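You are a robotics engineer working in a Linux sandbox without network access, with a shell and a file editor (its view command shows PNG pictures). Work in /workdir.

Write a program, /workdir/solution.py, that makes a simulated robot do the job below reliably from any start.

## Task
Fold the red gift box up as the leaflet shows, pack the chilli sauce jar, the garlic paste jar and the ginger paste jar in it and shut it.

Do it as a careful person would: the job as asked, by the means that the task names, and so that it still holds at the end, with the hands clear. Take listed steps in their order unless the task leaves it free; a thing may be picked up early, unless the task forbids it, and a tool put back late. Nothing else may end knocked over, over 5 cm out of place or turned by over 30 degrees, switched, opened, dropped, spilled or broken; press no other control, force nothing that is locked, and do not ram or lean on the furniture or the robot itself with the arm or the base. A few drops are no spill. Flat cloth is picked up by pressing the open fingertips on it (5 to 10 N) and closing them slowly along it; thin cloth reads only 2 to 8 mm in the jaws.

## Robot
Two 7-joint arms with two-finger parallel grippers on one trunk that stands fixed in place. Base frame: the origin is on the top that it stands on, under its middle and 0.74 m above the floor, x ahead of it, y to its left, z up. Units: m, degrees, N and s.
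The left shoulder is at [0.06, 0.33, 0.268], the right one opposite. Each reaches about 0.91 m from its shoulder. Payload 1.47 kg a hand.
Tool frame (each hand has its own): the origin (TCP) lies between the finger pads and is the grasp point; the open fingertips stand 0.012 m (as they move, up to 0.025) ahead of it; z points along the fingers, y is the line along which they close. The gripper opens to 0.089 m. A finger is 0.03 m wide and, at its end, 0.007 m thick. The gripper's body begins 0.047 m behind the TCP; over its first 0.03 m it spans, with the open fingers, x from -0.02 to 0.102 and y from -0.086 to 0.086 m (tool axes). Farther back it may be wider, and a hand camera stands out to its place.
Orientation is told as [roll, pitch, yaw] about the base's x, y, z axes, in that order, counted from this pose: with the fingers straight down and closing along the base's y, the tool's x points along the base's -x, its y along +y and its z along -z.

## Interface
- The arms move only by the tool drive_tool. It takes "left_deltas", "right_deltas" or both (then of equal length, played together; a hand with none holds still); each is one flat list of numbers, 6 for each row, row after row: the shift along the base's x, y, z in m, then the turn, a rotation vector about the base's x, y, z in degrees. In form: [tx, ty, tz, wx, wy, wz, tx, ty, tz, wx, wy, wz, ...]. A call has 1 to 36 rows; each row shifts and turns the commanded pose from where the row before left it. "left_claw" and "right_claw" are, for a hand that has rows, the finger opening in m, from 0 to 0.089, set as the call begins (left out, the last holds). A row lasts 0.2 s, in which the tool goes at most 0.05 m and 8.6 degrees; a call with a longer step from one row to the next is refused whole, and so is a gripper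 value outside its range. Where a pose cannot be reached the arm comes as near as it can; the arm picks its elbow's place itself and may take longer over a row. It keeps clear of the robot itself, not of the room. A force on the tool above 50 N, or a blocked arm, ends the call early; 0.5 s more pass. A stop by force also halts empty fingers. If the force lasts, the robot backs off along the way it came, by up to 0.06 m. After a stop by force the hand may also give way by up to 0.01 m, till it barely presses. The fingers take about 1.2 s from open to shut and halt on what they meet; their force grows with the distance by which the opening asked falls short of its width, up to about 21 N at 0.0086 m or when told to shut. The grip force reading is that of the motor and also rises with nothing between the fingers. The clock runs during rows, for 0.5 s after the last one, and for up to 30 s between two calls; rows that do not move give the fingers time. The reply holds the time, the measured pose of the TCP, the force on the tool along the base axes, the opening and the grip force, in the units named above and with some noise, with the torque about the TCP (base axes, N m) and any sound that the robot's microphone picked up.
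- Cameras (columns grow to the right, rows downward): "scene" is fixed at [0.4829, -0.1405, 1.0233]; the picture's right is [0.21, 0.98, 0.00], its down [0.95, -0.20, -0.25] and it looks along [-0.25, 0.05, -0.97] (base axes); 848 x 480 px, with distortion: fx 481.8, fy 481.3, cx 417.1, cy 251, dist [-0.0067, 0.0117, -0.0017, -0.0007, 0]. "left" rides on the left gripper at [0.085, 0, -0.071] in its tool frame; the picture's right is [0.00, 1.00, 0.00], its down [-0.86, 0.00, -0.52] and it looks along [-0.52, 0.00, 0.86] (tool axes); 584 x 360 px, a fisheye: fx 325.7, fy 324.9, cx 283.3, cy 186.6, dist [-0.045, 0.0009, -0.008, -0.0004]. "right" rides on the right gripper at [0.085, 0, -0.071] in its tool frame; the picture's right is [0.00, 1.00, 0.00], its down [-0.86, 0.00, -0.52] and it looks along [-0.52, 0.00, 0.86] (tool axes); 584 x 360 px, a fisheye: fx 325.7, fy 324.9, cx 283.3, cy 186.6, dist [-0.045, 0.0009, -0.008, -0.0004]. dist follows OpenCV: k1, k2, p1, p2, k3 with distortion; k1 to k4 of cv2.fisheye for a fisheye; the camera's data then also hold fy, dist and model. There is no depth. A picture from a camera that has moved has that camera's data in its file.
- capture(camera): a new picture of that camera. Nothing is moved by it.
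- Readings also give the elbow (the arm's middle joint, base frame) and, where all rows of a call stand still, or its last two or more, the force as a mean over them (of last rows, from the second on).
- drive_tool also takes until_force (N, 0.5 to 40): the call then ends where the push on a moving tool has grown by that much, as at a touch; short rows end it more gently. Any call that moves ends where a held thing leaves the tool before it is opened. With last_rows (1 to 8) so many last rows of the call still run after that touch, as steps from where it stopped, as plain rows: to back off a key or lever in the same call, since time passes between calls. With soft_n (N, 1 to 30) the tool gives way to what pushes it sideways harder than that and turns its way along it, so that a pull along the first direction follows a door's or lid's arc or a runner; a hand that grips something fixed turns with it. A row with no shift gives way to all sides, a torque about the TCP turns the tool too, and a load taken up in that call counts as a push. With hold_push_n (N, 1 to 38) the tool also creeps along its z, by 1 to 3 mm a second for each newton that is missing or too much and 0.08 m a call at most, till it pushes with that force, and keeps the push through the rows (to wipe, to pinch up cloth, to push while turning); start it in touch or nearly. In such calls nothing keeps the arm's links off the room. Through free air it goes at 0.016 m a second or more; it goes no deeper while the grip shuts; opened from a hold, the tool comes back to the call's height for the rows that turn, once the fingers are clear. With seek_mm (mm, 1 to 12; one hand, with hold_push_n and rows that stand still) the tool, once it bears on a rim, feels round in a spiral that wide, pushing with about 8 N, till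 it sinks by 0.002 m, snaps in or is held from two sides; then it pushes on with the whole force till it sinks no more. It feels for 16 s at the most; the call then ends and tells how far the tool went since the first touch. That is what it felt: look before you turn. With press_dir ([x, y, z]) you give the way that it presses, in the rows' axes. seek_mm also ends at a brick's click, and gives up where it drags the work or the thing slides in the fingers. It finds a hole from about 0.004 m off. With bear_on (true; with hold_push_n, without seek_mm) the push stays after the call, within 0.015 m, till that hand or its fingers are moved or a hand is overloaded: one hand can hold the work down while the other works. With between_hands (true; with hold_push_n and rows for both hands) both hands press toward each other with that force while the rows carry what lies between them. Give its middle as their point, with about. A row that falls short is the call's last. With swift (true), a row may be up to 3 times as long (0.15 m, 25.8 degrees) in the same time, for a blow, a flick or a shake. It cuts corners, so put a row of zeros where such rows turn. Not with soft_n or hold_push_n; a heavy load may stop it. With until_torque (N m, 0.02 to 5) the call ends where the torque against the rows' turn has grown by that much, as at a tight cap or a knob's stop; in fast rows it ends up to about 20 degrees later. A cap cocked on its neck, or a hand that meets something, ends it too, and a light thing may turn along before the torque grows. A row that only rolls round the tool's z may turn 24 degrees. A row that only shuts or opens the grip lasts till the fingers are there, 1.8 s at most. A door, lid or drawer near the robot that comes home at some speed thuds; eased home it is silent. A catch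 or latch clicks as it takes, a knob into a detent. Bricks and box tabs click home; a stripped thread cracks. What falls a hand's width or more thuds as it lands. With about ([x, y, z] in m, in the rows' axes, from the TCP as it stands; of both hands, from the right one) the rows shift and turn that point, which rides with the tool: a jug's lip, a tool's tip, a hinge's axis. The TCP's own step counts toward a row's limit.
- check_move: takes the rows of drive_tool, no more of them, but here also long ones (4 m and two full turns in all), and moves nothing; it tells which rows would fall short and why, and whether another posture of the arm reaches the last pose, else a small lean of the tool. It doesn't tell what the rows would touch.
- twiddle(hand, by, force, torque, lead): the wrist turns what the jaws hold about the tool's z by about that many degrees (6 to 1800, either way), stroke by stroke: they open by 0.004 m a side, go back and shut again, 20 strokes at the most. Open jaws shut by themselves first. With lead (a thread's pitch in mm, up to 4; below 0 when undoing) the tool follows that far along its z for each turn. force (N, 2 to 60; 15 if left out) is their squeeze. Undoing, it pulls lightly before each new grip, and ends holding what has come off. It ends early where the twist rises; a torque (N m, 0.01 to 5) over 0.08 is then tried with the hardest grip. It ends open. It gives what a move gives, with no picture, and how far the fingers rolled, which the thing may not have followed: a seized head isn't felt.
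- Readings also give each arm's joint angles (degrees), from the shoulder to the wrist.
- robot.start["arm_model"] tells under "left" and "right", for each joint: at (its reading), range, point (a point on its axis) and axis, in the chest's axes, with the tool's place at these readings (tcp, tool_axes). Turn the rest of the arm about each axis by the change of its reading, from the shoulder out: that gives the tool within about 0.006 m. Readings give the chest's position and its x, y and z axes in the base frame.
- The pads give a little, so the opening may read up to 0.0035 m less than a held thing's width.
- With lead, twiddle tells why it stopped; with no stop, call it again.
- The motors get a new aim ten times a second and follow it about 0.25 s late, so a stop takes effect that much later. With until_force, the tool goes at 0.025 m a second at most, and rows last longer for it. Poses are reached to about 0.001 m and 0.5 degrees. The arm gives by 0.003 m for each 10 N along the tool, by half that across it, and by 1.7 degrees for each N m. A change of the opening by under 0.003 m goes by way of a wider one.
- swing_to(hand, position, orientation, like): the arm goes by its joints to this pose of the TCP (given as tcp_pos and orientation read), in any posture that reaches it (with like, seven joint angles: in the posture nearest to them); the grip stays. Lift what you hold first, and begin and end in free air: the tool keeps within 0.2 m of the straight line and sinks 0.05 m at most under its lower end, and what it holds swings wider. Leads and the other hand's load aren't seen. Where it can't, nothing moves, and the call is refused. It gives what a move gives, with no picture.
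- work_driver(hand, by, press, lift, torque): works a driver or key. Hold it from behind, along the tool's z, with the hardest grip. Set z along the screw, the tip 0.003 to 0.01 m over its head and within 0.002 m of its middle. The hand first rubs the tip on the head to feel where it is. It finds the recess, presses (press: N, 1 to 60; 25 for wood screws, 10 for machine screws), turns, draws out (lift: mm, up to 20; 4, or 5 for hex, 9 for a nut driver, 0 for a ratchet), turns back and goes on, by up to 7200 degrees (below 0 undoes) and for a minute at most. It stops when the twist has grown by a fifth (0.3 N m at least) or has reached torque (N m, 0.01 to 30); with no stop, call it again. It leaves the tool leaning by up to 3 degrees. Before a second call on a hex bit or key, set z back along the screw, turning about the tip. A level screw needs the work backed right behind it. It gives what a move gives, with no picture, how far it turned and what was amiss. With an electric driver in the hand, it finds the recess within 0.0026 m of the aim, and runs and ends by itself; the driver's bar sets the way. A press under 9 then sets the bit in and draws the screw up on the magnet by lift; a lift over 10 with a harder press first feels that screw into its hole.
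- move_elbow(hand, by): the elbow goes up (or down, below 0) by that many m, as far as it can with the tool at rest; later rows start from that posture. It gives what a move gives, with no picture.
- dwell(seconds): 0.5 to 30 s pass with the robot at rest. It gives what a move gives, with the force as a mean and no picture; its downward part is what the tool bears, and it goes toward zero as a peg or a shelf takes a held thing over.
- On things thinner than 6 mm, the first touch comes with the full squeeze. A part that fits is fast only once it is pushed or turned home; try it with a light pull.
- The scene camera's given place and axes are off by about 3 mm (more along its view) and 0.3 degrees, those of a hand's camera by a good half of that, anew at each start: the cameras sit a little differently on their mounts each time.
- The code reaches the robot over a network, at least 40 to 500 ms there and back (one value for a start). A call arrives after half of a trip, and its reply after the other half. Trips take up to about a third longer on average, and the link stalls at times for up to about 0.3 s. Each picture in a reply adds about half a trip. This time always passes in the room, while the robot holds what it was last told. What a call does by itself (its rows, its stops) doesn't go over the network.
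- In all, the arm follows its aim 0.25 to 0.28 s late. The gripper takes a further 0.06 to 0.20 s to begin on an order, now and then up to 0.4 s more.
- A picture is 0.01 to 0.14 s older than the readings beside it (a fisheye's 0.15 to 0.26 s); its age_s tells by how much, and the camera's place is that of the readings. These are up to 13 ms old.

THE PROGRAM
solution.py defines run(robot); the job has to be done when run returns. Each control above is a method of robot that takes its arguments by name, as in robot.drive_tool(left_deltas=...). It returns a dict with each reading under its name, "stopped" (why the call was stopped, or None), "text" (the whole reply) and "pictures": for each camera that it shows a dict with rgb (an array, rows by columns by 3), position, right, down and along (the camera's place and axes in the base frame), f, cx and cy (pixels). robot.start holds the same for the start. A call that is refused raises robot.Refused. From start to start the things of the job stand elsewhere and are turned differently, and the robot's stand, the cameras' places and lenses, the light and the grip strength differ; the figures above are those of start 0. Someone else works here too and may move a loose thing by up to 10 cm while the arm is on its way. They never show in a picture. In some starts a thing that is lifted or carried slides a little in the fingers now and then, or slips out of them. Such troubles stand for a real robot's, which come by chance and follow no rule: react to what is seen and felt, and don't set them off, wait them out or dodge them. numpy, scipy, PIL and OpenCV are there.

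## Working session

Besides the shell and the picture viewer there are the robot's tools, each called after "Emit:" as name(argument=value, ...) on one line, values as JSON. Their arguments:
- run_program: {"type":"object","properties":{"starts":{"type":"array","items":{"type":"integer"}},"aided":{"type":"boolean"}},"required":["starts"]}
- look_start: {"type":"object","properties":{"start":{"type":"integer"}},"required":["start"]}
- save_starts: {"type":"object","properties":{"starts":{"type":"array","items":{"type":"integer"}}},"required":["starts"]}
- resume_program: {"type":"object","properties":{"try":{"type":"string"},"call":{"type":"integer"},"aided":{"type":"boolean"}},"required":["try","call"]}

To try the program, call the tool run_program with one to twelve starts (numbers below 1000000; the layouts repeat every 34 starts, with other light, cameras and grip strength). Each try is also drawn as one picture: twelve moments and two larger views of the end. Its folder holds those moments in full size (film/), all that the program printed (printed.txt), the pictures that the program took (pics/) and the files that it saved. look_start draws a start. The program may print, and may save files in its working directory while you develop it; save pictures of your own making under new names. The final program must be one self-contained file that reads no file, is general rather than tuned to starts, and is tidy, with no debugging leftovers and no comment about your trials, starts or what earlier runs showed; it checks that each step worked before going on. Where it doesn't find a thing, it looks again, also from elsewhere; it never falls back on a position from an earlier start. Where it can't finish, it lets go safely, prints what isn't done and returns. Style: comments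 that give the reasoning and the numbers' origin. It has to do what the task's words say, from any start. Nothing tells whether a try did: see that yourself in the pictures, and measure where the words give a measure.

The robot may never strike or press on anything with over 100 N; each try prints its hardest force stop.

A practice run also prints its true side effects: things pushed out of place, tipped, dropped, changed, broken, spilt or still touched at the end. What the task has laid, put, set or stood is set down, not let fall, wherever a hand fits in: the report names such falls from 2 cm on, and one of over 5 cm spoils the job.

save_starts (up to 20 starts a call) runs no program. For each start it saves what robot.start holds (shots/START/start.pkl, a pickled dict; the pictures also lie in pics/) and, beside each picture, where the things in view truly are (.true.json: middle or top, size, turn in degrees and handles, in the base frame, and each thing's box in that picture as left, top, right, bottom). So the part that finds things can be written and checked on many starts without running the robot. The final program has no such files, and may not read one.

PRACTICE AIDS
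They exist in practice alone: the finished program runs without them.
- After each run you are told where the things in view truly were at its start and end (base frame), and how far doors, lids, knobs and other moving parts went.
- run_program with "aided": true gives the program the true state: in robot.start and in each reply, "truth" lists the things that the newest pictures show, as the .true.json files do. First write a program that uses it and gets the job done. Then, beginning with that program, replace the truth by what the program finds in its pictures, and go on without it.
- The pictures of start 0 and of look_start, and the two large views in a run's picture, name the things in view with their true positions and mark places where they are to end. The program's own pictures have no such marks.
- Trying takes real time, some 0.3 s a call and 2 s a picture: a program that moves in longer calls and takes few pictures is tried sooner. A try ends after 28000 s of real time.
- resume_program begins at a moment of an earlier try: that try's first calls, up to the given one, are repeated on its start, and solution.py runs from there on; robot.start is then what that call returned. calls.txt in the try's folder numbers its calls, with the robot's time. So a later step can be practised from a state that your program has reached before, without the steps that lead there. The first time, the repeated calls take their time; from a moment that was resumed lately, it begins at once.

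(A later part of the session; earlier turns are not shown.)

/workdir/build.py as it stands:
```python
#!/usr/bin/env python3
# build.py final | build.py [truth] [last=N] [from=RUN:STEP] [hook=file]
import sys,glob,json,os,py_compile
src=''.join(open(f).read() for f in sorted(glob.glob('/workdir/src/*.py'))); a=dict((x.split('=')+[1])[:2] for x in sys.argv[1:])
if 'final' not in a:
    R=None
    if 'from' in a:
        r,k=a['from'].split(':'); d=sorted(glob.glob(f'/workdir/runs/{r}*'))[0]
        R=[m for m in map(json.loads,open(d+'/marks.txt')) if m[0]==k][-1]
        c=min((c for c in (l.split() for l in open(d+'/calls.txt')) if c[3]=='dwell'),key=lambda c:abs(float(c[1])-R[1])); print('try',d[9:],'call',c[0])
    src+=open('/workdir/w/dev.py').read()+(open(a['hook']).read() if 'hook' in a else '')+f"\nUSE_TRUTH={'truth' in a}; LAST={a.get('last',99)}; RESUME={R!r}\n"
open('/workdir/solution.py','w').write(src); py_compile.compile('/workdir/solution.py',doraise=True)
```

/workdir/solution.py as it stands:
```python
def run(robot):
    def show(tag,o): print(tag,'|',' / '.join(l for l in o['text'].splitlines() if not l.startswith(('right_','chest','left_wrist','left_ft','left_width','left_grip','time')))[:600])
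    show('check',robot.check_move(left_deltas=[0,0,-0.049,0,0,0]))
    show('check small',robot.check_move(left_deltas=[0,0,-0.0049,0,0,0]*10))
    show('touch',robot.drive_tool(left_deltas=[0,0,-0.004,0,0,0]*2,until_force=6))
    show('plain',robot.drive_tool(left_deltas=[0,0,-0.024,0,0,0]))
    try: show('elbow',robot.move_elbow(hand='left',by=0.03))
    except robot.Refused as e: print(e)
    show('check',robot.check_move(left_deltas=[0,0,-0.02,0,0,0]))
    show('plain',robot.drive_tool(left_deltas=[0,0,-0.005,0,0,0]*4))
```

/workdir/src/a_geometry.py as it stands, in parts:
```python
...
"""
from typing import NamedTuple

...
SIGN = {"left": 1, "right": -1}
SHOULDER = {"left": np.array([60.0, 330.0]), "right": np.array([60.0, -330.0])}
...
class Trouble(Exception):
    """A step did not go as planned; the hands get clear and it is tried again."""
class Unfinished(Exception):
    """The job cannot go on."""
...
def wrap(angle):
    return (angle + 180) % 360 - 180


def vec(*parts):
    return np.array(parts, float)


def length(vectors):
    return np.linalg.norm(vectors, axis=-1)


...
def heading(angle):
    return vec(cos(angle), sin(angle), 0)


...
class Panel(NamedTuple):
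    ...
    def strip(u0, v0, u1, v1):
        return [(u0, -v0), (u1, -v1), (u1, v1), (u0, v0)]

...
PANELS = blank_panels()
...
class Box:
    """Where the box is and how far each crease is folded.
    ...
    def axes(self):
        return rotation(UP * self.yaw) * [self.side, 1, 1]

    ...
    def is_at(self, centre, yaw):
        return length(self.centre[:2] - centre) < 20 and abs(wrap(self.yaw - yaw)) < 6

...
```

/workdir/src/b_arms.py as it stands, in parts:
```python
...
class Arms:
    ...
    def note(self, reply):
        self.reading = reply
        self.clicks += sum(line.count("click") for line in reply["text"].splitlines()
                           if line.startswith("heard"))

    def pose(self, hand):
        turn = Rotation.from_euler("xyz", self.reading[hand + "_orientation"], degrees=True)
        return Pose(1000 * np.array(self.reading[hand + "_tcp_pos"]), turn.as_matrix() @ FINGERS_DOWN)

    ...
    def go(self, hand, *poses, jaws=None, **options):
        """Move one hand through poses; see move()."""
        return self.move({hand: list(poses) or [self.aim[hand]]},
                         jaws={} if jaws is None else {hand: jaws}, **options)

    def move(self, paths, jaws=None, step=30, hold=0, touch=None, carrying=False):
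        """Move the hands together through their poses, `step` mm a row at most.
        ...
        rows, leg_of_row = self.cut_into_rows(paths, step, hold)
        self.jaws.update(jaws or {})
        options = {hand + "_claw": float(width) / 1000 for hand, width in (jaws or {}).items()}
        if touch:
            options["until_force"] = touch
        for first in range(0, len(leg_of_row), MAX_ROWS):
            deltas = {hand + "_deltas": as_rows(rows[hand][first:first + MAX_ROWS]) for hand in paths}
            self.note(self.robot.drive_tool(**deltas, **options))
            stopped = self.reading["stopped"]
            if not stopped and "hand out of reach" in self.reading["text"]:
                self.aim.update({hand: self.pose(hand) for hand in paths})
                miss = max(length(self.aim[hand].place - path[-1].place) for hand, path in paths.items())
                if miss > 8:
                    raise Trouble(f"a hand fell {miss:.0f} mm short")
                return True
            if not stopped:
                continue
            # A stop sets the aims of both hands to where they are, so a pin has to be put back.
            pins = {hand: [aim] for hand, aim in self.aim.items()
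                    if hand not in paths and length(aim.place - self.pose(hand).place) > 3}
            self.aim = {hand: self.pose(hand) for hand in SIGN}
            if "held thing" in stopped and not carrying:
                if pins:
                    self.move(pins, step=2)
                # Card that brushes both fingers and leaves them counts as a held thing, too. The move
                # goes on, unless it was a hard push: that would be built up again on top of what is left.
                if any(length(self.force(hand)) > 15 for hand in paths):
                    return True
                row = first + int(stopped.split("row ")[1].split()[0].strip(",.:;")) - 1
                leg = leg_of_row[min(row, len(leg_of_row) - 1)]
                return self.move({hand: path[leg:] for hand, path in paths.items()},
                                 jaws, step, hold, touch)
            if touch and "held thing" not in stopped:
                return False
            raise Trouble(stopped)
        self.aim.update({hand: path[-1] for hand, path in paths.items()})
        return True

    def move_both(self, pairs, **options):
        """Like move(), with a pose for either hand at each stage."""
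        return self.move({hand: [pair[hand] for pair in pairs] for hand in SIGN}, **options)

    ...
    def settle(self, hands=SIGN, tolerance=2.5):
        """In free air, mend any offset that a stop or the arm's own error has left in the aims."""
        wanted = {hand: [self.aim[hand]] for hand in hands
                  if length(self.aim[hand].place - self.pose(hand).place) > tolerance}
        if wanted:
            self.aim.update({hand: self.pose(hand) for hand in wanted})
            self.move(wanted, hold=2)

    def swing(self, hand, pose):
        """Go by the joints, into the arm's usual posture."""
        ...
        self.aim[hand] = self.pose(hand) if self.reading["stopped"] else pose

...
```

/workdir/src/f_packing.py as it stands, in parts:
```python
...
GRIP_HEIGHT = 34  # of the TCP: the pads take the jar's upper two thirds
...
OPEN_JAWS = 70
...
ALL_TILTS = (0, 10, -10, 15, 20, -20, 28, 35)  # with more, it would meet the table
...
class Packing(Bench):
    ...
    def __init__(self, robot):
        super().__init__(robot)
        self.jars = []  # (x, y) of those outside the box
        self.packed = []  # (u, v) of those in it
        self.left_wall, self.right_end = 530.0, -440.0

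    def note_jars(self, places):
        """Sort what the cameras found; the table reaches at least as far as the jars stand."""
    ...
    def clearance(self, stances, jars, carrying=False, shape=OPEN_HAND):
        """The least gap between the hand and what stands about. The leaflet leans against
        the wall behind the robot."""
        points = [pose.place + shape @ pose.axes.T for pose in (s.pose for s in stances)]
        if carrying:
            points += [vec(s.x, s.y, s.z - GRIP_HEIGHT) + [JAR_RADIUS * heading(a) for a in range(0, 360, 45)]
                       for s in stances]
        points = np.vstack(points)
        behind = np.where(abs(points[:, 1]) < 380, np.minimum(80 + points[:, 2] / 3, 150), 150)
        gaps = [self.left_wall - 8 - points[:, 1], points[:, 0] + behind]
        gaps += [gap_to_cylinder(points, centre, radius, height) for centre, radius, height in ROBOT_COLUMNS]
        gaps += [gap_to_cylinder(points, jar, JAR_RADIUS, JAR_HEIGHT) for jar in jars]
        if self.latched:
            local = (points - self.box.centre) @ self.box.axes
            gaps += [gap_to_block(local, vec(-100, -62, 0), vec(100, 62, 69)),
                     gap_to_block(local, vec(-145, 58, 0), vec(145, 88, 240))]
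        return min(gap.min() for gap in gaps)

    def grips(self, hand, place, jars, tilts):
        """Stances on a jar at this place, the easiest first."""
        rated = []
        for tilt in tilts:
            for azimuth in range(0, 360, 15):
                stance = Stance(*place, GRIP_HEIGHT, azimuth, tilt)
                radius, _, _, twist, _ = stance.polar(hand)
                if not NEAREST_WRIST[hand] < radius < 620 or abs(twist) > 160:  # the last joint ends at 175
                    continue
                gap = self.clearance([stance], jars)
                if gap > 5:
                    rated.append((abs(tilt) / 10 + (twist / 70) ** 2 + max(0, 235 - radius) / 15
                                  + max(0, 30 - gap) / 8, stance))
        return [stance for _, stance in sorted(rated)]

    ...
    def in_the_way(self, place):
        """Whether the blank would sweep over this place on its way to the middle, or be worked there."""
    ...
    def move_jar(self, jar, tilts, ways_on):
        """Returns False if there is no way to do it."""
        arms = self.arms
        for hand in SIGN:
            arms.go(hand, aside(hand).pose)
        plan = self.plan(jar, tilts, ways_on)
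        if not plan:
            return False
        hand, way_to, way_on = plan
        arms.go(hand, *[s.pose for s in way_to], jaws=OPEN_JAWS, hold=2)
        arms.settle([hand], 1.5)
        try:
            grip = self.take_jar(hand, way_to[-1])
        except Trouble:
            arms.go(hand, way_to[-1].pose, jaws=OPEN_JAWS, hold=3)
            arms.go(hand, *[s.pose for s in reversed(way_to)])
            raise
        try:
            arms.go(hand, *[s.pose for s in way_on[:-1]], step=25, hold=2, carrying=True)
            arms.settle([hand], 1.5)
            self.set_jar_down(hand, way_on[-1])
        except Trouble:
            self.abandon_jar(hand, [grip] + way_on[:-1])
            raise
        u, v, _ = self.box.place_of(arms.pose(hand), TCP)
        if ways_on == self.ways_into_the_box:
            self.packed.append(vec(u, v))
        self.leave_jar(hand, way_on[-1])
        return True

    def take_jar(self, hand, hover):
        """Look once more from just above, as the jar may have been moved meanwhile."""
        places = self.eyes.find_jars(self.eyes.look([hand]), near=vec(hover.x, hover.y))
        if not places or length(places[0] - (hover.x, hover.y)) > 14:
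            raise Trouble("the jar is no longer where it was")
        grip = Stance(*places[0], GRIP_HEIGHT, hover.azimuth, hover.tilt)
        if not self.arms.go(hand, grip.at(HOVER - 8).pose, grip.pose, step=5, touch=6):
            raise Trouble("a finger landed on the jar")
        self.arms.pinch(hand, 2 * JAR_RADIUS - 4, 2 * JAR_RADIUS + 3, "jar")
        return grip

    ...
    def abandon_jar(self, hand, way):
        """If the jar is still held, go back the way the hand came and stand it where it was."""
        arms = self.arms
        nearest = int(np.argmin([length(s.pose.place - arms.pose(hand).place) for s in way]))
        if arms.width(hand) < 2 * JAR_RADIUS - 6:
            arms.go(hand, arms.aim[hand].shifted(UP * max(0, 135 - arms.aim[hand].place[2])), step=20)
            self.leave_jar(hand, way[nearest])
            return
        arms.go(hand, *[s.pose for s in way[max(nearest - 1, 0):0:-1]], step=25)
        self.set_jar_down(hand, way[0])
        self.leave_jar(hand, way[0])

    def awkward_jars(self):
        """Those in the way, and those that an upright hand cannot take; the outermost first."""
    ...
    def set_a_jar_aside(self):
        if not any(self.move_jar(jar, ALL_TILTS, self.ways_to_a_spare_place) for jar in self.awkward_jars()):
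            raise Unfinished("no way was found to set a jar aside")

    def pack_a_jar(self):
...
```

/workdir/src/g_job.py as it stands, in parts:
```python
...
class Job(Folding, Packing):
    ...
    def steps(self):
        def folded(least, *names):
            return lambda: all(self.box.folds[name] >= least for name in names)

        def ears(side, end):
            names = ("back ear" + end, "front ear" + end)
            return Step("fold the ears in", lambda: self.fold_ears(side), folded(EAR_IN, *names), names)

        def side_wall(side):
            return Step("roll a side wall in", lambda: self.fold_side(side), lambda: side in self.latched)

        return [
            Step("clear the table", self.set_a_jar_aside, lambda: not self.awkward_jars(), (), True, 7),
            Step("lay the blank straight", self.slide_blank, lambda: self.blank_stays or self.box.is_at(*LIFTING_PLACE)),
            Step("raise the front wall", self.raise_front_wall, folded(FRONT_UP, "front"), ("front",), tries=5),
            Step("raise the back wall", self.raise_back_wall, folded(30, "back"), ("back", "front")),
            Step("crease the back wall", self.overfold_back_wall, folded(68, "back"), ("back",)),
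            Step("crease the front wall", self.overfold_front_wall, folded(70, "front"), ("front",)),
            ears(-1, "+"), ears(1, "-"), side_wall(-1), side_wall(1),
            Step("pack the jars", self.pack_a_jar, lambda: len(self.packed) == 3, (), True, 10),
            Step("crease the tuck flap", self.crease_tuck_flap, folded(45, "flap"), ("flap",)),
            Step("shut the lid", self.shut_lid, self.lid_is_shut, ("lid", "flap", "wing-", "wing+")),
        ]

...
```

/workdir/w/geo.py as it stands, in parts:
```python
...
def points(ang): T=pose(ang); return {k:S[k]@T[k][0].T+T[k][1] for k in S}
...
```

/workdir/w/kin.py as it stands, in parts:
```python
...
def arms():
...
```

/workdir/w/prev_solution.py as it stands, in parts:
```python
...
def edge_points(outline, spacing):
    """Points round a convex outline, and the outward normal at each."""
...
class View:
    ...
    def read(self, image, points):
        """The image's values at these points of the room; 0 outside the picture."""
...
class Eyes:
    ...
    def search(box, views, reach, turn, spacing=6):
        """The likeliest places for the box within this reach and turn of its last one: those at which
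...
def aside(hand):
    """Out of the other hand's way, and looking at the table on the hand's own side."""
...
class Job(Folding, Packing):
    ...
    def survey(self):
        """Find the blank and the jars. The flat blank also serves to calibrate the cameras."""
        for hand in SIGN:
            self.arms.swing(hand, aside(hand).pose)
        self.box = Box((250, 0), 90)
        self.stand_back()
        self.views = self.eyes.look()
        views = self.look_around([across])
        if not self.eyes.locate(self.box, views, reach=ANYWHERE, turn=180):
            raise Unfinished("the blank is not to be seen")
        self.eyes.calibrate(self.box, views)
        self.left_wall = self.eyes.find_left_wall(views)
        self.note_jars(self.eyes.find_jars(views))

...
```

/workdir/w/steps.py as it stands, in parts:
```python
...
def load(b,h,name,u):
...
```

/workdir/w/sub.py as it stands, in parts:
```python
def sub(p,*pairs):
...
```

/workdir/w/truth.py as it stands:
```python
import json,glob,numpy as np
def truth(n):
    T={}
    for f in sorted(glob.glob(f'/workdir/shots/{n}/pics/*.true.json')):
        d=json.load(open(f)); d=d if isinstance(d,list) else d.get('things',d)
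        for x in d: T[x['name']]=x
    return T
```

```bash
cd /workdir
cat w/plan_test.py | head -60; cat w/sub.py; sed -n 1,140p src/e_folding.py
```

```text
import sys,pickle,time,glob; sys.path.insert(0,'/workdir/w')
from truth import truth
from cam import load
exec(''.join(open(f).read() for f in sorted(glob.glob('/workdir/src/*.py'))))
class R:
    start=pickle.load(open('/workdir/shots/0/start.pkl','rb')); Refused=KeyError
    def check_move(**k): return {'text':''}
WALL={2:533,23:530,0:581,3:578,12:631,27:631,19:728,7:773,14:773}
for n in ([int(a) for a in sys.argv[1:]] or range(34)):
    T=truth(n); b=T['red gift box']; job=Job(R); job.box=Box(np.array(b['centre'][:2])*1000,b['yaw'])
    job.note_jars([np.array(x['centre'][:2])*1000 for k,x in T.items() if k.endswith('jar')])
    job.left_wall=WALL.get(n,max(530,max(j[1] for j in job.jars)+220))
    job.arms.reading=dict(R.start); job.arms.reading.update({'left_joint angles':[-24,-18,22,127,8,84,8],'right_joint angles':[12,-17,-10,128,0,84,13]})
    out=[]; t=time.time()
    for it in range(6):
        aw=job.awkward_jars()
        if not aw: break
        for jar in aw:
            p=job.plan(jar,ALL_TILTS,job.ways_to_a_spare_place)
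            if p:
                g=p[1][-1]; e=p[2][-1]; out.append(f"{p[0][0]}({g.x:.0f},{g.y:.0f} az{g.azimuth:.0f} t{g.tilt:.0f})>({e.x:.0f},{e.y:.0f})")
                job.jars=[j if j is not jar else vec(e.x,e.y) for j in job.jars]; break
        else:
            out.append('FAIL '+str([(j.round().tolist(),[len(job.grips(h,j,[o for o in job.jars if o is not j],ALL_TILTS)) for h in SIGN]) for j in aw])); break
    job.latched={1,-1}; job.box=Box(*PACKING_PLACE)
    for it in range(5):
        if not job.jars: break
        for jar in sorted(job.jars,key=lambda j:-j[0]):
            p=job.plan(jar,PACKING_TILTS,job.ways_into_the_box)
            if p:
                g=p[1][-1]; e=p[2][-1]; out.append(f"P{p[0][0]}t{g.tilt:.0f}")
                job.jars=[j for j in job.jars if j is not jar]; job.packed.append((job.box.axes.T@(vec(e.x,e.y,0)-job.box.centre))[:2]); break
        else: out.append('PACKFAIL '+str(np.round(job.jars).tolist())); break
    print(n,job.left_wall,*out,f'{time.time()-t:.1f}s',flush=True)
def sub(p,*pairs):
    p='/workdir/src/'+p; s=open(p).read()
    for a,b in pairs:
        assert s.count(a)==1,(p,a,s.count(a)); s=s.replace(a,b)
    open(p,'w').write(s)
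# ------------------------------------------------------------------------------------------------
# Folding
# ------------------------------------------------------------------------------------------------
# The box is worked on at x = 245 to 280, where both arms are at ease and its middle stays over a
# table that ends 300 ahead of the robot. Its lid points at the robot: yaw 90.

LIFTING_PLACE = (268, 0), 90
BACK_WALL_X = 345  # far enough out that the flat lid is clear of the robot's post
OVERFOLD_X = 282
PACKING_PLACE = (255, 0), 90
FRONT_UP = 48  # from this angle on, open jaws get round the front wall from above
EAR_IN = 70  # from this angle on, the rising side wall pushes an ear the rest of its way


def ear_place(side):
    """The worker's side is turned forward, so that its hand can lean out behind the back ear."""
    return (265, 30 * side), 90 + 25 * side


def side_place(side):
    return (248, 20 * side), 90 + 12 * side


class Folding(Bench):
    """The leaflet's steps. Each begins and ends with both hands clear of the box."""

    def pin(self, hand, u, v, axes, force, z=3.0, held=False):
        """Hold the flat card down with shut fingers."""
        z += finger_depth(axes, UP)
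        self.arms.go(hand, self.box.put((u, v, z + 9), axes), jaws=0, hold=2)
        if not held:
            self.check_box_is_still_there()
        self.arms.go(hand, self.box.put((u, v, z - 2), axes), step=3, hold=2)
        self.arms.press(hand, self.box.way(force))

    def unpin(self, hand, height):
        """Ease the push off first, so that the card is not flicked away."""
        pose = Pose(self.arms.pose(hand).place, self.arms.aim[hand].axes)
        self.arms.go(hand, pose.shifted(4 * UP), pose.drawn_back(height))

    def pin_floor(self, hand):
        # Leaning forward keeps the wrist off the raised lid.
        box, axes = self.box, self.box.lean(5, -15)
        self.arms.go(hand, box.put((62, -30, 130), axes), box.put((62, 0, 90), axes), jaws=0)
        self.pin(hand, 62, 20, axes, (0, 0, 22), z=7)

    def take_hold(self, hand, above, grip, what, thickness, jaws=44):
        """Come down over an upright wall with open jaws and shut them on it."""
        self.arms.go(hand, *above, jaws=jaws, hold=2)
        self.check_box_is_still_there()
        if not self.arms.go(hand, grip, step=15, touch=10):
            raise Trouble(f"a finger landed on the {what}")
        self.arms.pinch(hand, thickness - 2, thickness + 4, what)

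    def slide_box(self, hand, centre, yaw):
        """The hand that holds the box slides it over the table."""
        box, pose = self.box, self.arms.aim[hand]
        shift, turn = vec(*centre, 0) - box.centre, wrap(yaw - box.yaw)
        count = int(max(2, abs(turn) / 4))
        self.arms.go(hand, *[pose.turned(UP * turn * t, box.centre).shifted(shift * t)
                             for t in between(0, 1, count)], step=12, hold=1)
        box.centre, box.yaw = vec(*centre, 0), yaw

    # --- front and back wall ---------------------------------------------------------------------

    def raise_front_wall(self):
        """No finger gets under the flat card, so the wall is first lifted by friction on its cut edge."""
        box, arms = self.box, self.arms
        worker, helper = box.face(1)
        pinning = box.lean(8, 5, camera=180)
        arms.move({worker: [box.put((-90, -160, 120), box.lean(0, 0))],
                   helper: [box.put((12, 28, 70), pinning)]}, jaws={worker: 0, helper: 0})
        # The pin leans against the push to come, and stands in line with it.
        self.pin(helper, 12, 28, pinning, (0, 6, 30))
        if box.folds["front"] < 13:
            self.lift_front_edge(worker, max(box.folds["front"], 0))

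        def finger(v, z, lean):
            return box.put((-35, v, z), box.lean(0, -lean), FAR_EDGE)

        # On from below to 105 degrees, from where the wall springs back to 56 and can be gripped.
        arms.go(worker, finger(-140, 50, 8), finger(-135, 6, 8), step=15)
        arms.go(worker, finger(-121, 6, 8), finger(-112, 19, 10), finger(-98, 33, 12), finger(-75, 45, 12),
                finger(-41, 48, 22), step=7, hold=2)
        arms.go(worker, finger(-115, 60, 12), step=15)
        self.unpin(helper, 90)
        box.folds["front"] = 56

    def lift_front_edge(self, hand, start):
        # The crease needs up to 4.5 N at the edge; at a friction of 0.5, a push of 13 N carries that.
        box, arms, push = self.box, self.arms, 13.0

        def outward(angle):
            return vec(0, -cos(angle), sin(angle))

        def finger(angle, squeeze, z):
            # At u = 17 the finger is beside the wall's thumb notch.
            place = vec(17, -WALL_HINGE, z - WALL * sin(start)) + (WALL - squeeze) * outward(angle)
            return box.put(place, box.lean(0, 0), FAR_EDGE)

        def height():
            return box.place_of(arms.pose(hand), FAR_EDGE)[2]

        squeeze = -9.0
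        arms.go(hand, finger(start, squeeze, 25))
        arms.go(hand, finger(start, squeeze, 2), step=10, hold=2)
        z, felt = np.clip(2 - height(), -2, 2), 0.0
        for _ in range(16):
            squeeze += min(4 if squeeze < -3 else 2.5, max(0.8, (push - felt) / 3))
            arms.go(hand, finger(start, squeeze, z), hold=2)
            force = box.axes.T @ arms.force(hand)
            felt = -force[1] - 0.5 * max(force[2], 0)  # less what may be friction on the table
            if felt > push - 1.5 and height() < 1.3:
                break
            # The fingertip rises as it is loaded, and would ride over the 3 mm edge.
            if height() > 0.6:
                z -= 0.7 * height()
            elif force[2] > 2.5:
                z += 0.2 * force[2]
        for angle in start + vec(11, 22, 33, 42):
            arms.go(hand, *[finger(angle - 11 + a, squeeze, z) for a in between(0, 11, 3)], hold=2)
            felt = arms.force(hand) @ box.way(outward(angle))
            if felt < 3:
                if angle < 40:
                    raise Trouble("the finger slipped off the front wall's edge")
                break
            squeeze += 0.3 * (push - felt)
        arms.go(hand, finger(angle, -22, z), step=10)

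    def front_wall_grip(self, wall, floor=0.0, above=0.0):
        """Fingertips 25 up the front wall, which stands at `wall` while the floor is lifted."""
        wall += max(0, floor - 40) / 4
        hinge = vec(-45, WALL_HINGE * (1 - 2 * cos(floor)), HALF_CARD + 2 * WALL_HINGE * sin(floor))
        return self.box.put(hinge + (25 + above) * vec(0, -cos(wall), sin(wall)),
                            self.box.lean(0, wall - 90, camera=0))

    def raise_back_wall(self):
        """The back wall's crease is broken the other way round: it is pinned and the floor lifted."""
        box, arms = self.box, self.arms
        if box.folds["front"] < FRONT_UP:
```

```bash
cd /workdir && cat > w/ed.py <<'E'
import sys; sys.path.insert(0,'/workdir/w')
from sub import sub
sub('b_arms.py',
('''            stopped = self.reading["stopped"]
            if not stopped and "hand out of reach" in self.reading["text"]:
                self.aim.update({hand: self.pose(hand) for hand in paths})
                miss = max(length(self.aim[hand].place - path[-1].place) for hand, path in paths.items())
                if miss > 8:
                    raise Trouble(f"a hand fell {miss:.0f} mm short")
                return True
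            if not stopped:
                continue
''','''            stopped = self.reading["stopped"]
            short = next((line for line in self.reading["text"].splitlines() if "hand out of reach" in line), None)
            if not stopped and not short:
                continue
            row = re.search(r"row (\\d+)", stopped or short)
            leg = leg_of_row[min(first + (int(row[1]) - 1 if row else 0), len(leg_of_row) - 1)]
            rest = {hand: path[leg:] for hand, path in paths.items()}
            if not stopped:
                self.aim.update({hand: self.pose(hand) for hand in paths})
                miss = max(length(self.aim[hand].place - path[-1].place) for hand, path in paths.items())
                if miss < 8:
                    return True
                if "robot's body" in short and self.raise_elbow(short.split()[0]):
                    return self.move(rest, jaws, step, hold, touch, carrying)
                raise Trouble(f"a hand fell {miss:.0f} mm short")
'''),
('''                row = first + int(stopped.split("row ")[1].split()[0].strip(",.:;")) - 1
                leg = leg_of_row[min(row, len(leg_of_row) - 1)]
                return self.move({hand: path[leg:] for hand, path in paths.items()},
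                                 jaws, step, hold, touch)
''','''                return self.move(rest, jaws, step, hold, touch)
'''),
('''    def move_both(self''','''    def raise_elbow(self, hand):
        """A tightly folded arm with a low elbow meets its own base. Returns whether the elbow rose."""
        before = self.reading[hand + "_elbow"][2]
        self.note(self.robot.move_elbow(hand=hand, by=0.03))
        return not self.reading["stopped"] and self.reading[hand + "_elbow"][2] > before + 0.008

    def move_both(self'''))
sub('a_geometry.py',('from typing import NamedTuple','import re\nfrom typing import NamedTuple'))
sub('f_packing.py',
('''        """The least gap between the hand and what stands about. The leaflet leans against
        the wall behind the robot."""''','''        """The least gap between the hand and what stands about."""'''),
('''        behind = np.where(abs(points[:, 1]) < 380, np.minimum(80 + points[:, 2] / 3, 150), 150)
        gaps = [self.left_wall - 8 - points[:, 1], points[:, 0] + behind]
''','''        # The leaflet leans back from a line at least 80 behind the robot's middle, and behind any jar.
        leaflet = np.where(abs(points[:, 1]) < 380, -80, -150)
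        for x, y in self.jars:
            leaflet = np.where(abs(points[:, 1] - y) < 130, np.minimum(leaflet, x - JAR_RADIUS - 10), leaflet)
        gaps = [self.left_wall - 8 - points[:, 1], points[:, 0] - np.maximum(leaflet - points[:, 2] / 3, -200)]
'''),
('''                    rated.append((abs(tilt) / 10 + (twist / 70) ** 2 + max(0, 235 - radius) / 15
                                  + max(0, 30 - gap) / 8, stance))
''','''                    failures = sum(length(vec(*stance) - other) < 25 for other in self.failed_grips)
                    rated.append((abs(tilt) / 10 + (twist / 70) ** 2 + max(0, 235 - radius) / 15
                                  + max(0, 30 - gap) / 8 + 3 * failures, stance))
'''),
('''        self.left_wall, self.right_end = 530.0, -440.0
''','''        self.failed_grips = []
        self.left_wall, self.right_end = 530.0, -440.0
'''),
('''            arms.go(hand, aside(hand).pose)
        plan =''','''            arms.swing(hand, aside(hand).pose)
        plan ='''),
('''        arms.go(hand, *[s.pose for s in way_to], jaws=OPEN_JAWS, hold=2)
        arms.settle([hand], 1.5)
        try:
            grip = self.take_jar(hand, way_to[-1])
        except Trouble:
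            arms.go(hand, way_to[-1].pose, jaws=OPEN_JAWS, hold=3)
            arms.go(hand, *[s.pose for s in reversed(way_to)])
            raise
''','''        try:
            arms.go(hand, *[s.pose for s in way_to], jaws=OPEN_JAWS, hold=2)
            arms.settle([hand], 1.5)
            grip = self.take_jar(hand, way_to[-1])
        except Trouble:
            self.failed_grips.append(way_to[-1].at(GRIP_HEIGHT))
            arms.go(hand, jaws=OPEN_JAWS, hold=3)
            arms.go(hand, *[s.pose for s in way_to[self.nearest(hand, way_to)::-1]])
            raise
'''),
('''        nearest = int(np.argmin([length(s.pose.place - arms.pose(hand).place) for s in way]))
''','''        nearest = self.nearest(hand, way)
'''),
('''    def take_jar(self''','''    def nearest(self, hand, way):
        """How far along its way the hand has come."""
        return int(np.argmin([length(s.pose.place - self.arms.pose(hand).place) for s in way]))

    def take_jar(self'''))
E
python3 w/ed.py && cat > w/moved_test.py <<'E'
import sys,pickle,time,glob; sys.path.insert(0,'/workdir/w')
from truth import truth
exec(''.join(open(f).read() for f in sorted(glob.glob('/workdir/src/*.py'))))
class R:
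    start=pickle.load(open('/workdir/shots/0/start.pkl','rb')); Refused=KeyError
    def check_move(**k): return {'text':''}
WALL={2:533,23:530,0:581,3:578,12:631,27:631,19:728,7:773,14:773,22:677,13:530,30:530}
rnd=np.random.default_rng(int(sys.argv[1])); bad=tot=0
outline=np.vstack([edge_points(p.outline,10)[0] for p in PANELS.values()])
for n in range(34):
  if n==1: continue
  T=truth(n); b=T['red gift box']; J=[np.array(x['centre'][:2])*1000 for k,x in T.items() if k.endswith('jar')]
  wall=WALL.get(n,max(530,max(j[1] for j in J)+220))
  for k in range(3):
    box=Box(np.array(b['centre'][:2])*1000,b['yaw']); O=box.centre[:2]+outline@box.axes[:2,:2].T
    for _ in range(50):
        p=J[k]+rnd.uniform(65,100)*heading(rnd.uniform(0,360))[:2]
        if length(O-p).min()>30 and length(p-box.centre[:2])>130 and all(length(p-J[i])>55 for i in range(3) if i!=k) and min(length(p-s) for s in SHOULDER.values())>92 and length(p-(-15,0))>80 and -100<p[0]<max(275,max(j[0] for j in J)+10) and p[1]<wall-45 and p[1]>min(-450,min(j[1] for j in J))-20: break
    else: continue
    job=Job(R); job.box=box; job.left_wall=wall; job.note_jars([p if i==k else J[i] for i in range(3)])
    job.arms.reading=dict(R.start); job.arms.reading.update({'left_joint angles':[-19,-17,18,127,7,84,6],'right_joint angles':[12,-17,-10,128,0,84,13]})
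    tot+=1
    for it in range(6):
        aw=job.awkward_jars()
        if not aw: break
        for jar in aw:
            pl=job.plan(jar,ALL_TILTS,job.ways_to_a_spare_place)
            if pl:
                e=pl[2][-1]; job.jars=[j if j is not jar else vec(e.x,e.y) for j in job.jars]; break
        else:
            bad+=1; print(n,wall,'moved',J[k].round(),'->',p.round(),'FAIL',[(j.round().tolist(),[len(job.grips(h,j,[o for o in job.jars if o is not j],ALL_TILTS)) for h in SIGN]) for j in aw],flush=True); break
print(bad,'of',tot)
E
(timeout 550 python3 w/moved_test.py 1 > w/m1.txt &  timeout 550 python3 w/moved_test.py 2 > w/m2.txt; wait); cat w/m1.txt w/m2.txt
```

```text
14 773 moved [304. 372.] -> [246. 443.] FAIL [([9.0, -91.0], [12, 0]), ([-13.0, 450.0], [20, 0])]
14 773 moved [  9. -91.] -> [-69. -93.] FAIL [([-69.0, -93.0], [0, 0])]
25 560.0 moved [  51. -228.] -> [ -22. -257.] FAIL [([-22.0, -257.0], [0, 0])]
3 of 99
14 773 moved [304. 372.] -> [292. 468.] FAIL [([-13.0, 450.0], [20, 0])]
19 728 moved [ -5. 228.] -> [-65. 297.] FAIL [([-65.0, 297.0], [0, 0])]
22 677 moved [ 29. 215.] -> [-32. 264.] FAIL [([-32.0, 264.0], [0, 0])]
25 560.0 moved [  51. -228.] -> [ -13. -246.] FAIL [([-13.0, -246.0], [3, 1])]
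4 of 99
```

```bash
cd /workdir && cat > w/ed.py <<'E'
import sys; sys.path.insert(0,'/workdir/w')
from sub import sub
sub('f_packing.py',
('''        if not any(self.move_jar(jar, ALL_TILTS, self.ways_to_a_spare_place) for jar in self.awkward_jars()):
            raise Unfinished("no way was found to set a jar aside")
''','''        jars = self.awkward_jars()
        if any(self.move_jar(jar, ALL_TILTS, self.ways_to_a_spare_place) for jar in jars):
            return
        if any(self.in_the_way(jar) and jar[0] > 0 for jar in jars):
            raise Trouble("no way was found to set a jar aside")
        self.jars_stay = True  # there is more room for it once the blank is folded
'''),
('''        self.failed_grips = []
''','''        self.failed_grips = []
        self.jars_stay = False
'''))
sub('g_job.py',
('''self.set_a_jar_aside, lambda: not self.awkward_jars(), (), True, 7),''','''self.set_a_jar_aside, lambda: self.jars_stay or not self.awkward_jars(),
                 with_jars=True, tries=8),'''),
('''lambda: len(self.packed) == 3, (), True, 10),''','''lambda: len(self.packed) == 3, with_jars=True, tries=10),'''))
sub('a_geometry.py',('< 20 and abs(wrap(self.yaw - yaw)) < 6','< 22 and abs(wrap(self.yaw - yaw)) < 8'))
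E
python3 w/ed.py && grep -n "is_at" src/*.py && ./build.py final
```

```text
src/a_geometry.py:218:    def is_at(self, centre, yaw):
src/e_folding.py:251:        if not box.is_at(*ear_place(side)):
src/g_job.py:41:            Step("lay the blank straight", self.slide_blank, lambda: self.blank_stays or self.box.is_at(*LIFTING_PLACE)),
```

Emit:
run_program(starts=[100,101,102,104,105,106,107,108,116,121])

```text
start 100: the program ran to its end; ended at 891 s after 527 calls; force stops 0; side effects: none; picture: runs/071_start100/film.png
truly, at the start (base frame, m): red gift box middle [0.186, -0.085, 0.002], turned 75.0 degrees; chilli sauce jar middle [0.295, 0.238, 0.02], turned -95.0 degrees; red gift box inside top [0.182, -0.084, 0.003], turned 75.0 degrees; garlic paste jar middle [0.195, 0.277, 0.02], turned -35.0 degrees; ginger paste jar middle [0.188, -0.426, 0.02], turned 108.0 degrees; red gift box right front ear middle [0.301, 0.009, 0.002], turned to -0.0 degrees (shut 90.0, open 0.0); red gift box right inner wall middle [0.237, 0.11, 0.002], turned to 0.0 degrees (shut 90.0, open 0.0); red gift box right wall top middle [0.228, 0.076, 0.002], turned to 0.0 degrees (shut 90.0, open 0.0); red gift box right outer wall middle [0.219, 0.042, 0.002], turned to -0.0 degrees (shut 90.0, open 0.0); red gift box front wall middle [0.271, -0.108, 0.002], turned to 0.0 degrees (shut 90.0, open 0.0); red gift box left front ear middle [0.24, -0.223, 0.002], turned to -0.0 degrees (shut 90.0, open 0.0); red gift box right back ear middle [0.132, 0.054, 0.002], turned to 0.0 degrees (shut 90.0, open 0.0)
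truly, at the end (base frame, m): red gift box right wall top middle [0.249, 0.095, 0.067], turned to 79.8 degrees (shut 90.0, open 0.0); red gift box left wall top middle [0.244, -0.096, 0.067], turned to 81.4 degrees (shut 90.0, open 0.0); red gift box left front ear middle [0.28, -0.097, 0.035], turned to 89.5 degrees (shut 90.0, open 0.0); red gift box right front ear middle [0.284, 0.094, 0.035], turned to 89.5 degrees (shut 90.0, open 0.0); red gift box right lid wing middle [0.248, 0.087, 0.041], turned to 88.1 degrees (shut 90.0, open 0.0); red gift box left lid wing middle [0.244, -0.088, 0.041], turned to 88.8 degrees (shut 90.0, open 0.0); red gift box right outer wall middle [0.249, 0.098, 0.034], turned to 89.7 degrees (shut 90.0, open 0.0); red gift box right inner wall middle [0.249, 0.091, 0.036], turned to 100.4 degrees (shut 90.0, open 0.0); red gift box left outer wall middle [0.244, -0.099, 0.034], turned to 89.6 degrees (shut 90.0, open 0.0); red gift box left inner wall middle [0.245, -0.092, 0.036], turned to 98.1 degrees (shut 90.0, open 0.0); red gift box front wall middle [0.307, -0.002, 0.034], turned to 83.4 degrees (shut 90.0, open 0.0); red gift box lid middle [0.247, -0.001, 0.065], turned to 90.7 degrees (shut 90.0, open 0.0); red gift box tuck flap middle [0.301, -0.002, 0.034], turned to 88.7 degrees (shut 90.0, open 0.0)
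truly, parts that move: red gift box right front ear turns from 90 (shut) to 0 (open) degrees: -0 at the start, -26.7 to 167.4 on the way, 89.5 at the end; red gift box right inner wall turns from 90 (shut) to 0 (open) degrees: 0 at the start, 0 to 110.7 on the way, 100.4 at the end; red gift box right wall top turns from 90 (shut) to 0 (open) degrees: 0 at the start, -0.5 to 81.8 on the way, 79.8 at the end; red gift box right outer wall turns from 90 (shut) to 0 (open) degrees: -0 at the start, -0.2 to 90.4 on the way, 89.7 at the end; red gift box front wall turns from 90 (shut) to 0 (open) degrees: 0 at the start, -4.3 to 146.3 on the way, 83.4 at the end; red gift box left front ear turns from 90 (shut) to 0 (open) degrees: -0 at the start, -26.7 to 170.1 on the way, 89.5 at the end; red gift box right back ear turns from 90 (shut) to 0 (open) degrees: 0 at the start, -29.2 to 166.4 on the way, 89.5 at the end; red gift box left wall top turns from 90 (shut) to 0 (open) degrees: 0 at the start, -0.1 to 90.9 on the way, 81.4 at the end
The box is folded, packed with the three jars and shut.

start 101: the program ran to its end; ended at 946 s after 520 calls; force stops 0; side effects: none; picture: runs/071_start101/film.png
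truly, at the start (base frame, m): red gift box middle [0.259, 0.008, 0.002], turned 102.0 degrees; chilli sauce jar middle [0.113, 0.177, 0.02], turned 51.0 degrees; red gift box inside top [0.255, 0.007, 0.003], turned 102.0 degrees; garlic paste jar middle [0.34, 0.27, 0.02], turned 38.0 degrees; ginger paste jar middle [0.3, -0.341, 0.02], turned 59.0 degrees; red gift box left front ear middle [0.369, -0.091, 0.002], turned to -0.0 degrees (shut 90.0, open 0.0); red gift box right front ear middle [0.32, 0.144, 0.002], turned to -0.0 degrees (shut 90.0, open 0.0); red gift box left outer wall middle [0.286, -0.12, 0.002], turned to -0.0 degrees (shut 90.0, open 0.0); red gift box left wall top middle [0.293, -0.155, 0.002], turned to 0.0 degrees (shut 90.0, open 0.0); red gift box left inner wall middle [0.3, -0.19, 0.002], turned to 0.0 degrees (shut 90.0, open 0.0); red gift box front wall middle [0.346, 0.026, 0.002], turned to 0.0 degrees (shut 90.0, open 0.0); red gift box right wall top middle [0.225, 0.171, 0.002], turned to 0.0 degrees (shut 90.0, open 0.0); red gift box right inner wall middle [0.217, 0.206, 0.002], turned to 0.0 degrees (shut 90.0, open 0.0); red gift box right outer wall middle [0.232, 0.136, 0.002], turned to -0.0 degrees (shut 90.0, open 0.0); red gift box left back ear middle [0.198, -0.127, 0.002], turned to 0.0 degrees (shut 90.0, open 0.0); red gift box back wall middle [0.172, -0.01, 0.002], turned to -0.0 degrees (shut 90.0, open 0.0)
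truly, at the end (base frame, m): red gift box right wall top middle [0.248, 0.095, 0.067], turned to 81.8 degrees (shut 90.0, open 0.0); red gift box left wall top middle [0.241, -0.095, 0.067], turned to 82.5 degrees (shut 90.0, open 0.0); red gift box right lid wing middle [0.247, 0.088, 0.041], turned to 88.0 degrees (shut 90.0, open 0.0); red gift box right outer wall middle [0.248, 0.099, 0.034], turned to 89.7 degrees (shut 90.0, open 0.0); red gift box right inner wall middle [0.248, 0.092, 0.036], turned to 98.5 degrees (shut 90.0, open 0.0); red gift box left lid wing middle [0.241, -0.088, 0.041], turned to 88.0 degrees (shut 90.0, open 0.0); red gift box left outer wall middle [0.241, -0.098, 0.034], turned to 89.7 degrees (shut 90.0, open 0.0); red gift box left inner wall middle [0.241, -0.092, 0.035], turned to 97.9 degrees (shut 90.0, open 0.0); red gift box front wall middle [0.303, -0.002, 0.034], turned to 87.4 degrees (shut 90.0, open 0.0); red gift box lid middle [0.244, 0.0, 0.065], turned to 90.8 degrees (shut 90.0, open 0.0); red gift box tuck flap middle [0.299, -0.002, 0.034], turned to 88.7 degrees (shut 90.0, open 0.0); red gift box back wall middle [0.189, 0.002, 0.034], turned to 91.2 degrees (shut 90.0, open 0.0)
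truly, parts that move: red gift box left front ear turns from 90 (shut) to 0 (open) degrees: -0 at the start, -19.8 to 167.9 on the way, 89.5 at the end; red gift box right front ear turns from 90 (shut) to 0 (open) degrees: -0 at the start, -19.8 to 171.4 on the way, 89.5 at the end; red gift box left outer wall turns from 90 (shut) to 0 (open) degrees: -0 at the start, -0 to 90.4 on the way, 89.7 at the end; red gift box left wall top turns from 90 (shut) to 0 (open) degrees: 0 at the start, 0 to 91.1 on the way, 82.5 at the end; red gift box left inner wall turns from 90 (shut) to 0 (open) degrees: 0 at the start, 0 to 110.3 on the way, 97.9 at the end; red gift box front wall turns from 90 (shut) to 0 (open) degrees: 0 at the start, -5.6 to 143.9 on the way, 87.4 at the end; red gift box right wall top turns from 90 (shut) to 0 (open) degrees: 0 at the start, -0.4 to 83.7 on the way, 81.8 at the end; red gift box right inner wall turns from 90 (shut) to 0 (open) degrees: 0 at the start, 0 to 120.2 on the way, 98.5 at the end
The box is folded, packed with the three jars and shut.

start 102: the program ran to its end; ended at 882 s after 561 calls; force stops 0; side effects: none; picture: runs/071_start102/film.png
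truly, at the start (base frame, m): red gift box middle [0.251, -0.059, 0.002], turned 88.0 degrees; chilli sauce jar middle [0.097, 0.223, 0.02], turned 16.0 degrees; red gift box inside top [0.247, -0.058, 0.003], turned 88.0 degrees; garlic paste jar middle [0.31, 0.214, 0.02], turned 159.0 degrees; ginger paste jar middle [0.27, -0.418, 0.02], turned 119.0 degrees; red gift box left front ear middle [0.334, -0.182, 0.002], turned to -0.0 degrees (shut 90.0, open 0.0); red gift box front wall middle [0.34, -0.062, 0.002], turned to 0.0 degrees (shut 90.0, open 0.0); red gift box left outer wall middle [0.245, -0.189, 0.002], turned to -0.0 degrees (shut 90.0, open 0.0); red gift box left wall top middle [0.244, -0.225, 0.002], turned to 0.0 degrees (shut 90.0, open 0.0); red gift box left inner wall middle [0.242, -0.261, 0.002], turned to 0.0 degrees (shut 90.0, open 0.0); red gift box right front ear middle [0.344, 0.058, 0.002], turned to -0.0 degrees (shut 90.0, open 0.0); red gift box right inner wall middle [0.26, 0.143, 0.002], turned to 0.0 degrees (shut 90.0, open 0.0); red gift box right wall top middle [0.258, 0.108, 0.002], turned to 0.0 degrees (shut 90.0, open 0.0); red gift box left back ear middle [0.158, -0.175, 0.002], turned to 0.0 degrees (shut 90.0, open 0.0); red gift box right outer wall middle [0.257, 0.072, 0.002], turned to -0.0 degrees (shut 90.0, open 0.0); red gift box back wall middle [0.162, -0.055, 0.002], turned to -0.0 degrees (shut 90.0, open 0.0)
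truly, at the end (base frame, m): red gift box right wall top middle [0.245, 0.096, 0.067], turned to 79.6 degrees (shut 90.0, open 0.0); red gift box left wall top middle [0.24, -0.094, 0.067], turned to 83.1 degrees (shut 90.0, open 0.0); red gift box right front ear middle [0.28, 0.095, 0.035], turned to 89.6 degrees (shut 90.0, open 0.0); red gift box left front ear middle [0.275, -0.095, 0.035], turned to 89.5 degrees (shut 90.0, open 0.0); red gift box right lid wing middle [0.244, 0.088, 0.04], turned to 88.0 degrees (shut 90.0, open 0.0); red gift box right outer wall middle [0.245, 0.099, 0.034], turned to 89.7 degrees (shut 90.0, open 0.0); red gift box right inner wall middle [0.245, 0.093, 0.036], turned to 100.7 degrees (shut 90.0, open 0.0); red gift box left lid wing middle [0.239, -0.087, 0.04], turned to 88.8 degrees (shut 90.0, open 0.0); red gift box left outer wall middle [0.24, -0.098, 0.034], turned to 89.6 degrees (shut 90.0, open 0.0); red gift box left inner wall middle [0.24, -0.091, 0.035], turned to 96.5 degrees (shut 90.0, open 0.0); red gift box front wall middle [0.303, -0.001, 0.034], turned to 83.4 degrees (shut 90.0, open 0.0); red gift box lid middle [0.242, 0.001, 0.064], turned to 91.2 degrees (shut 90.0, open 0.0); red gift box tuck flap middle [0.296, -0.001, 0.033], turned to 88.2 degrees (shut 90.0, open 0.0); red gift box back wall middle [0.187, 0.002, 0.034], turned to 91.2 degrees (shut 90.0, open 0.0)
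truly, parts that move: red gift box left front ear turns from 90 (shut) to 0 (open) degrees: -0 at the start, -22.6 to 171 on the way, 89.5 at the end; red gift box front wall turns from 90 (shut) to 0 (open) degrees: 0 at the start, -4.1 to 144.8 on the way, 83.4 at the end; red gift box left outer wall turns from 90 (shut) to 0 (open) degrees: -0 at the start, -0 to 90.5 on the way, 89.6 at the end; red gift box left wall top turns from 90 (shut) to 0 (open) degrees: 0 at the start, -0.5 to 90.1 on the way, 83.1 at the end; red gift box left inner wall turns from 90 (shut) to 0 (open) degrees: 0 at the start, -0.1 to 107.8 on the way, 96.5 at the end; red gift box right front ear turns from 90 (shut) to 0 (open) degrees: -0 at the start, -22.6 to 171.3 on the way, 89.6 at the end; red gift box right inner wall turns from 90 (shut) to 0 (open) degrees: 0 at the start, 0 to 121.8 on the way, 100.7 at the end; red gift box right wall top turns from 90 (shut) to 0 (open) degrees: 0 at the start, -0.5 to 79.9 on the way, 79.6 at the end
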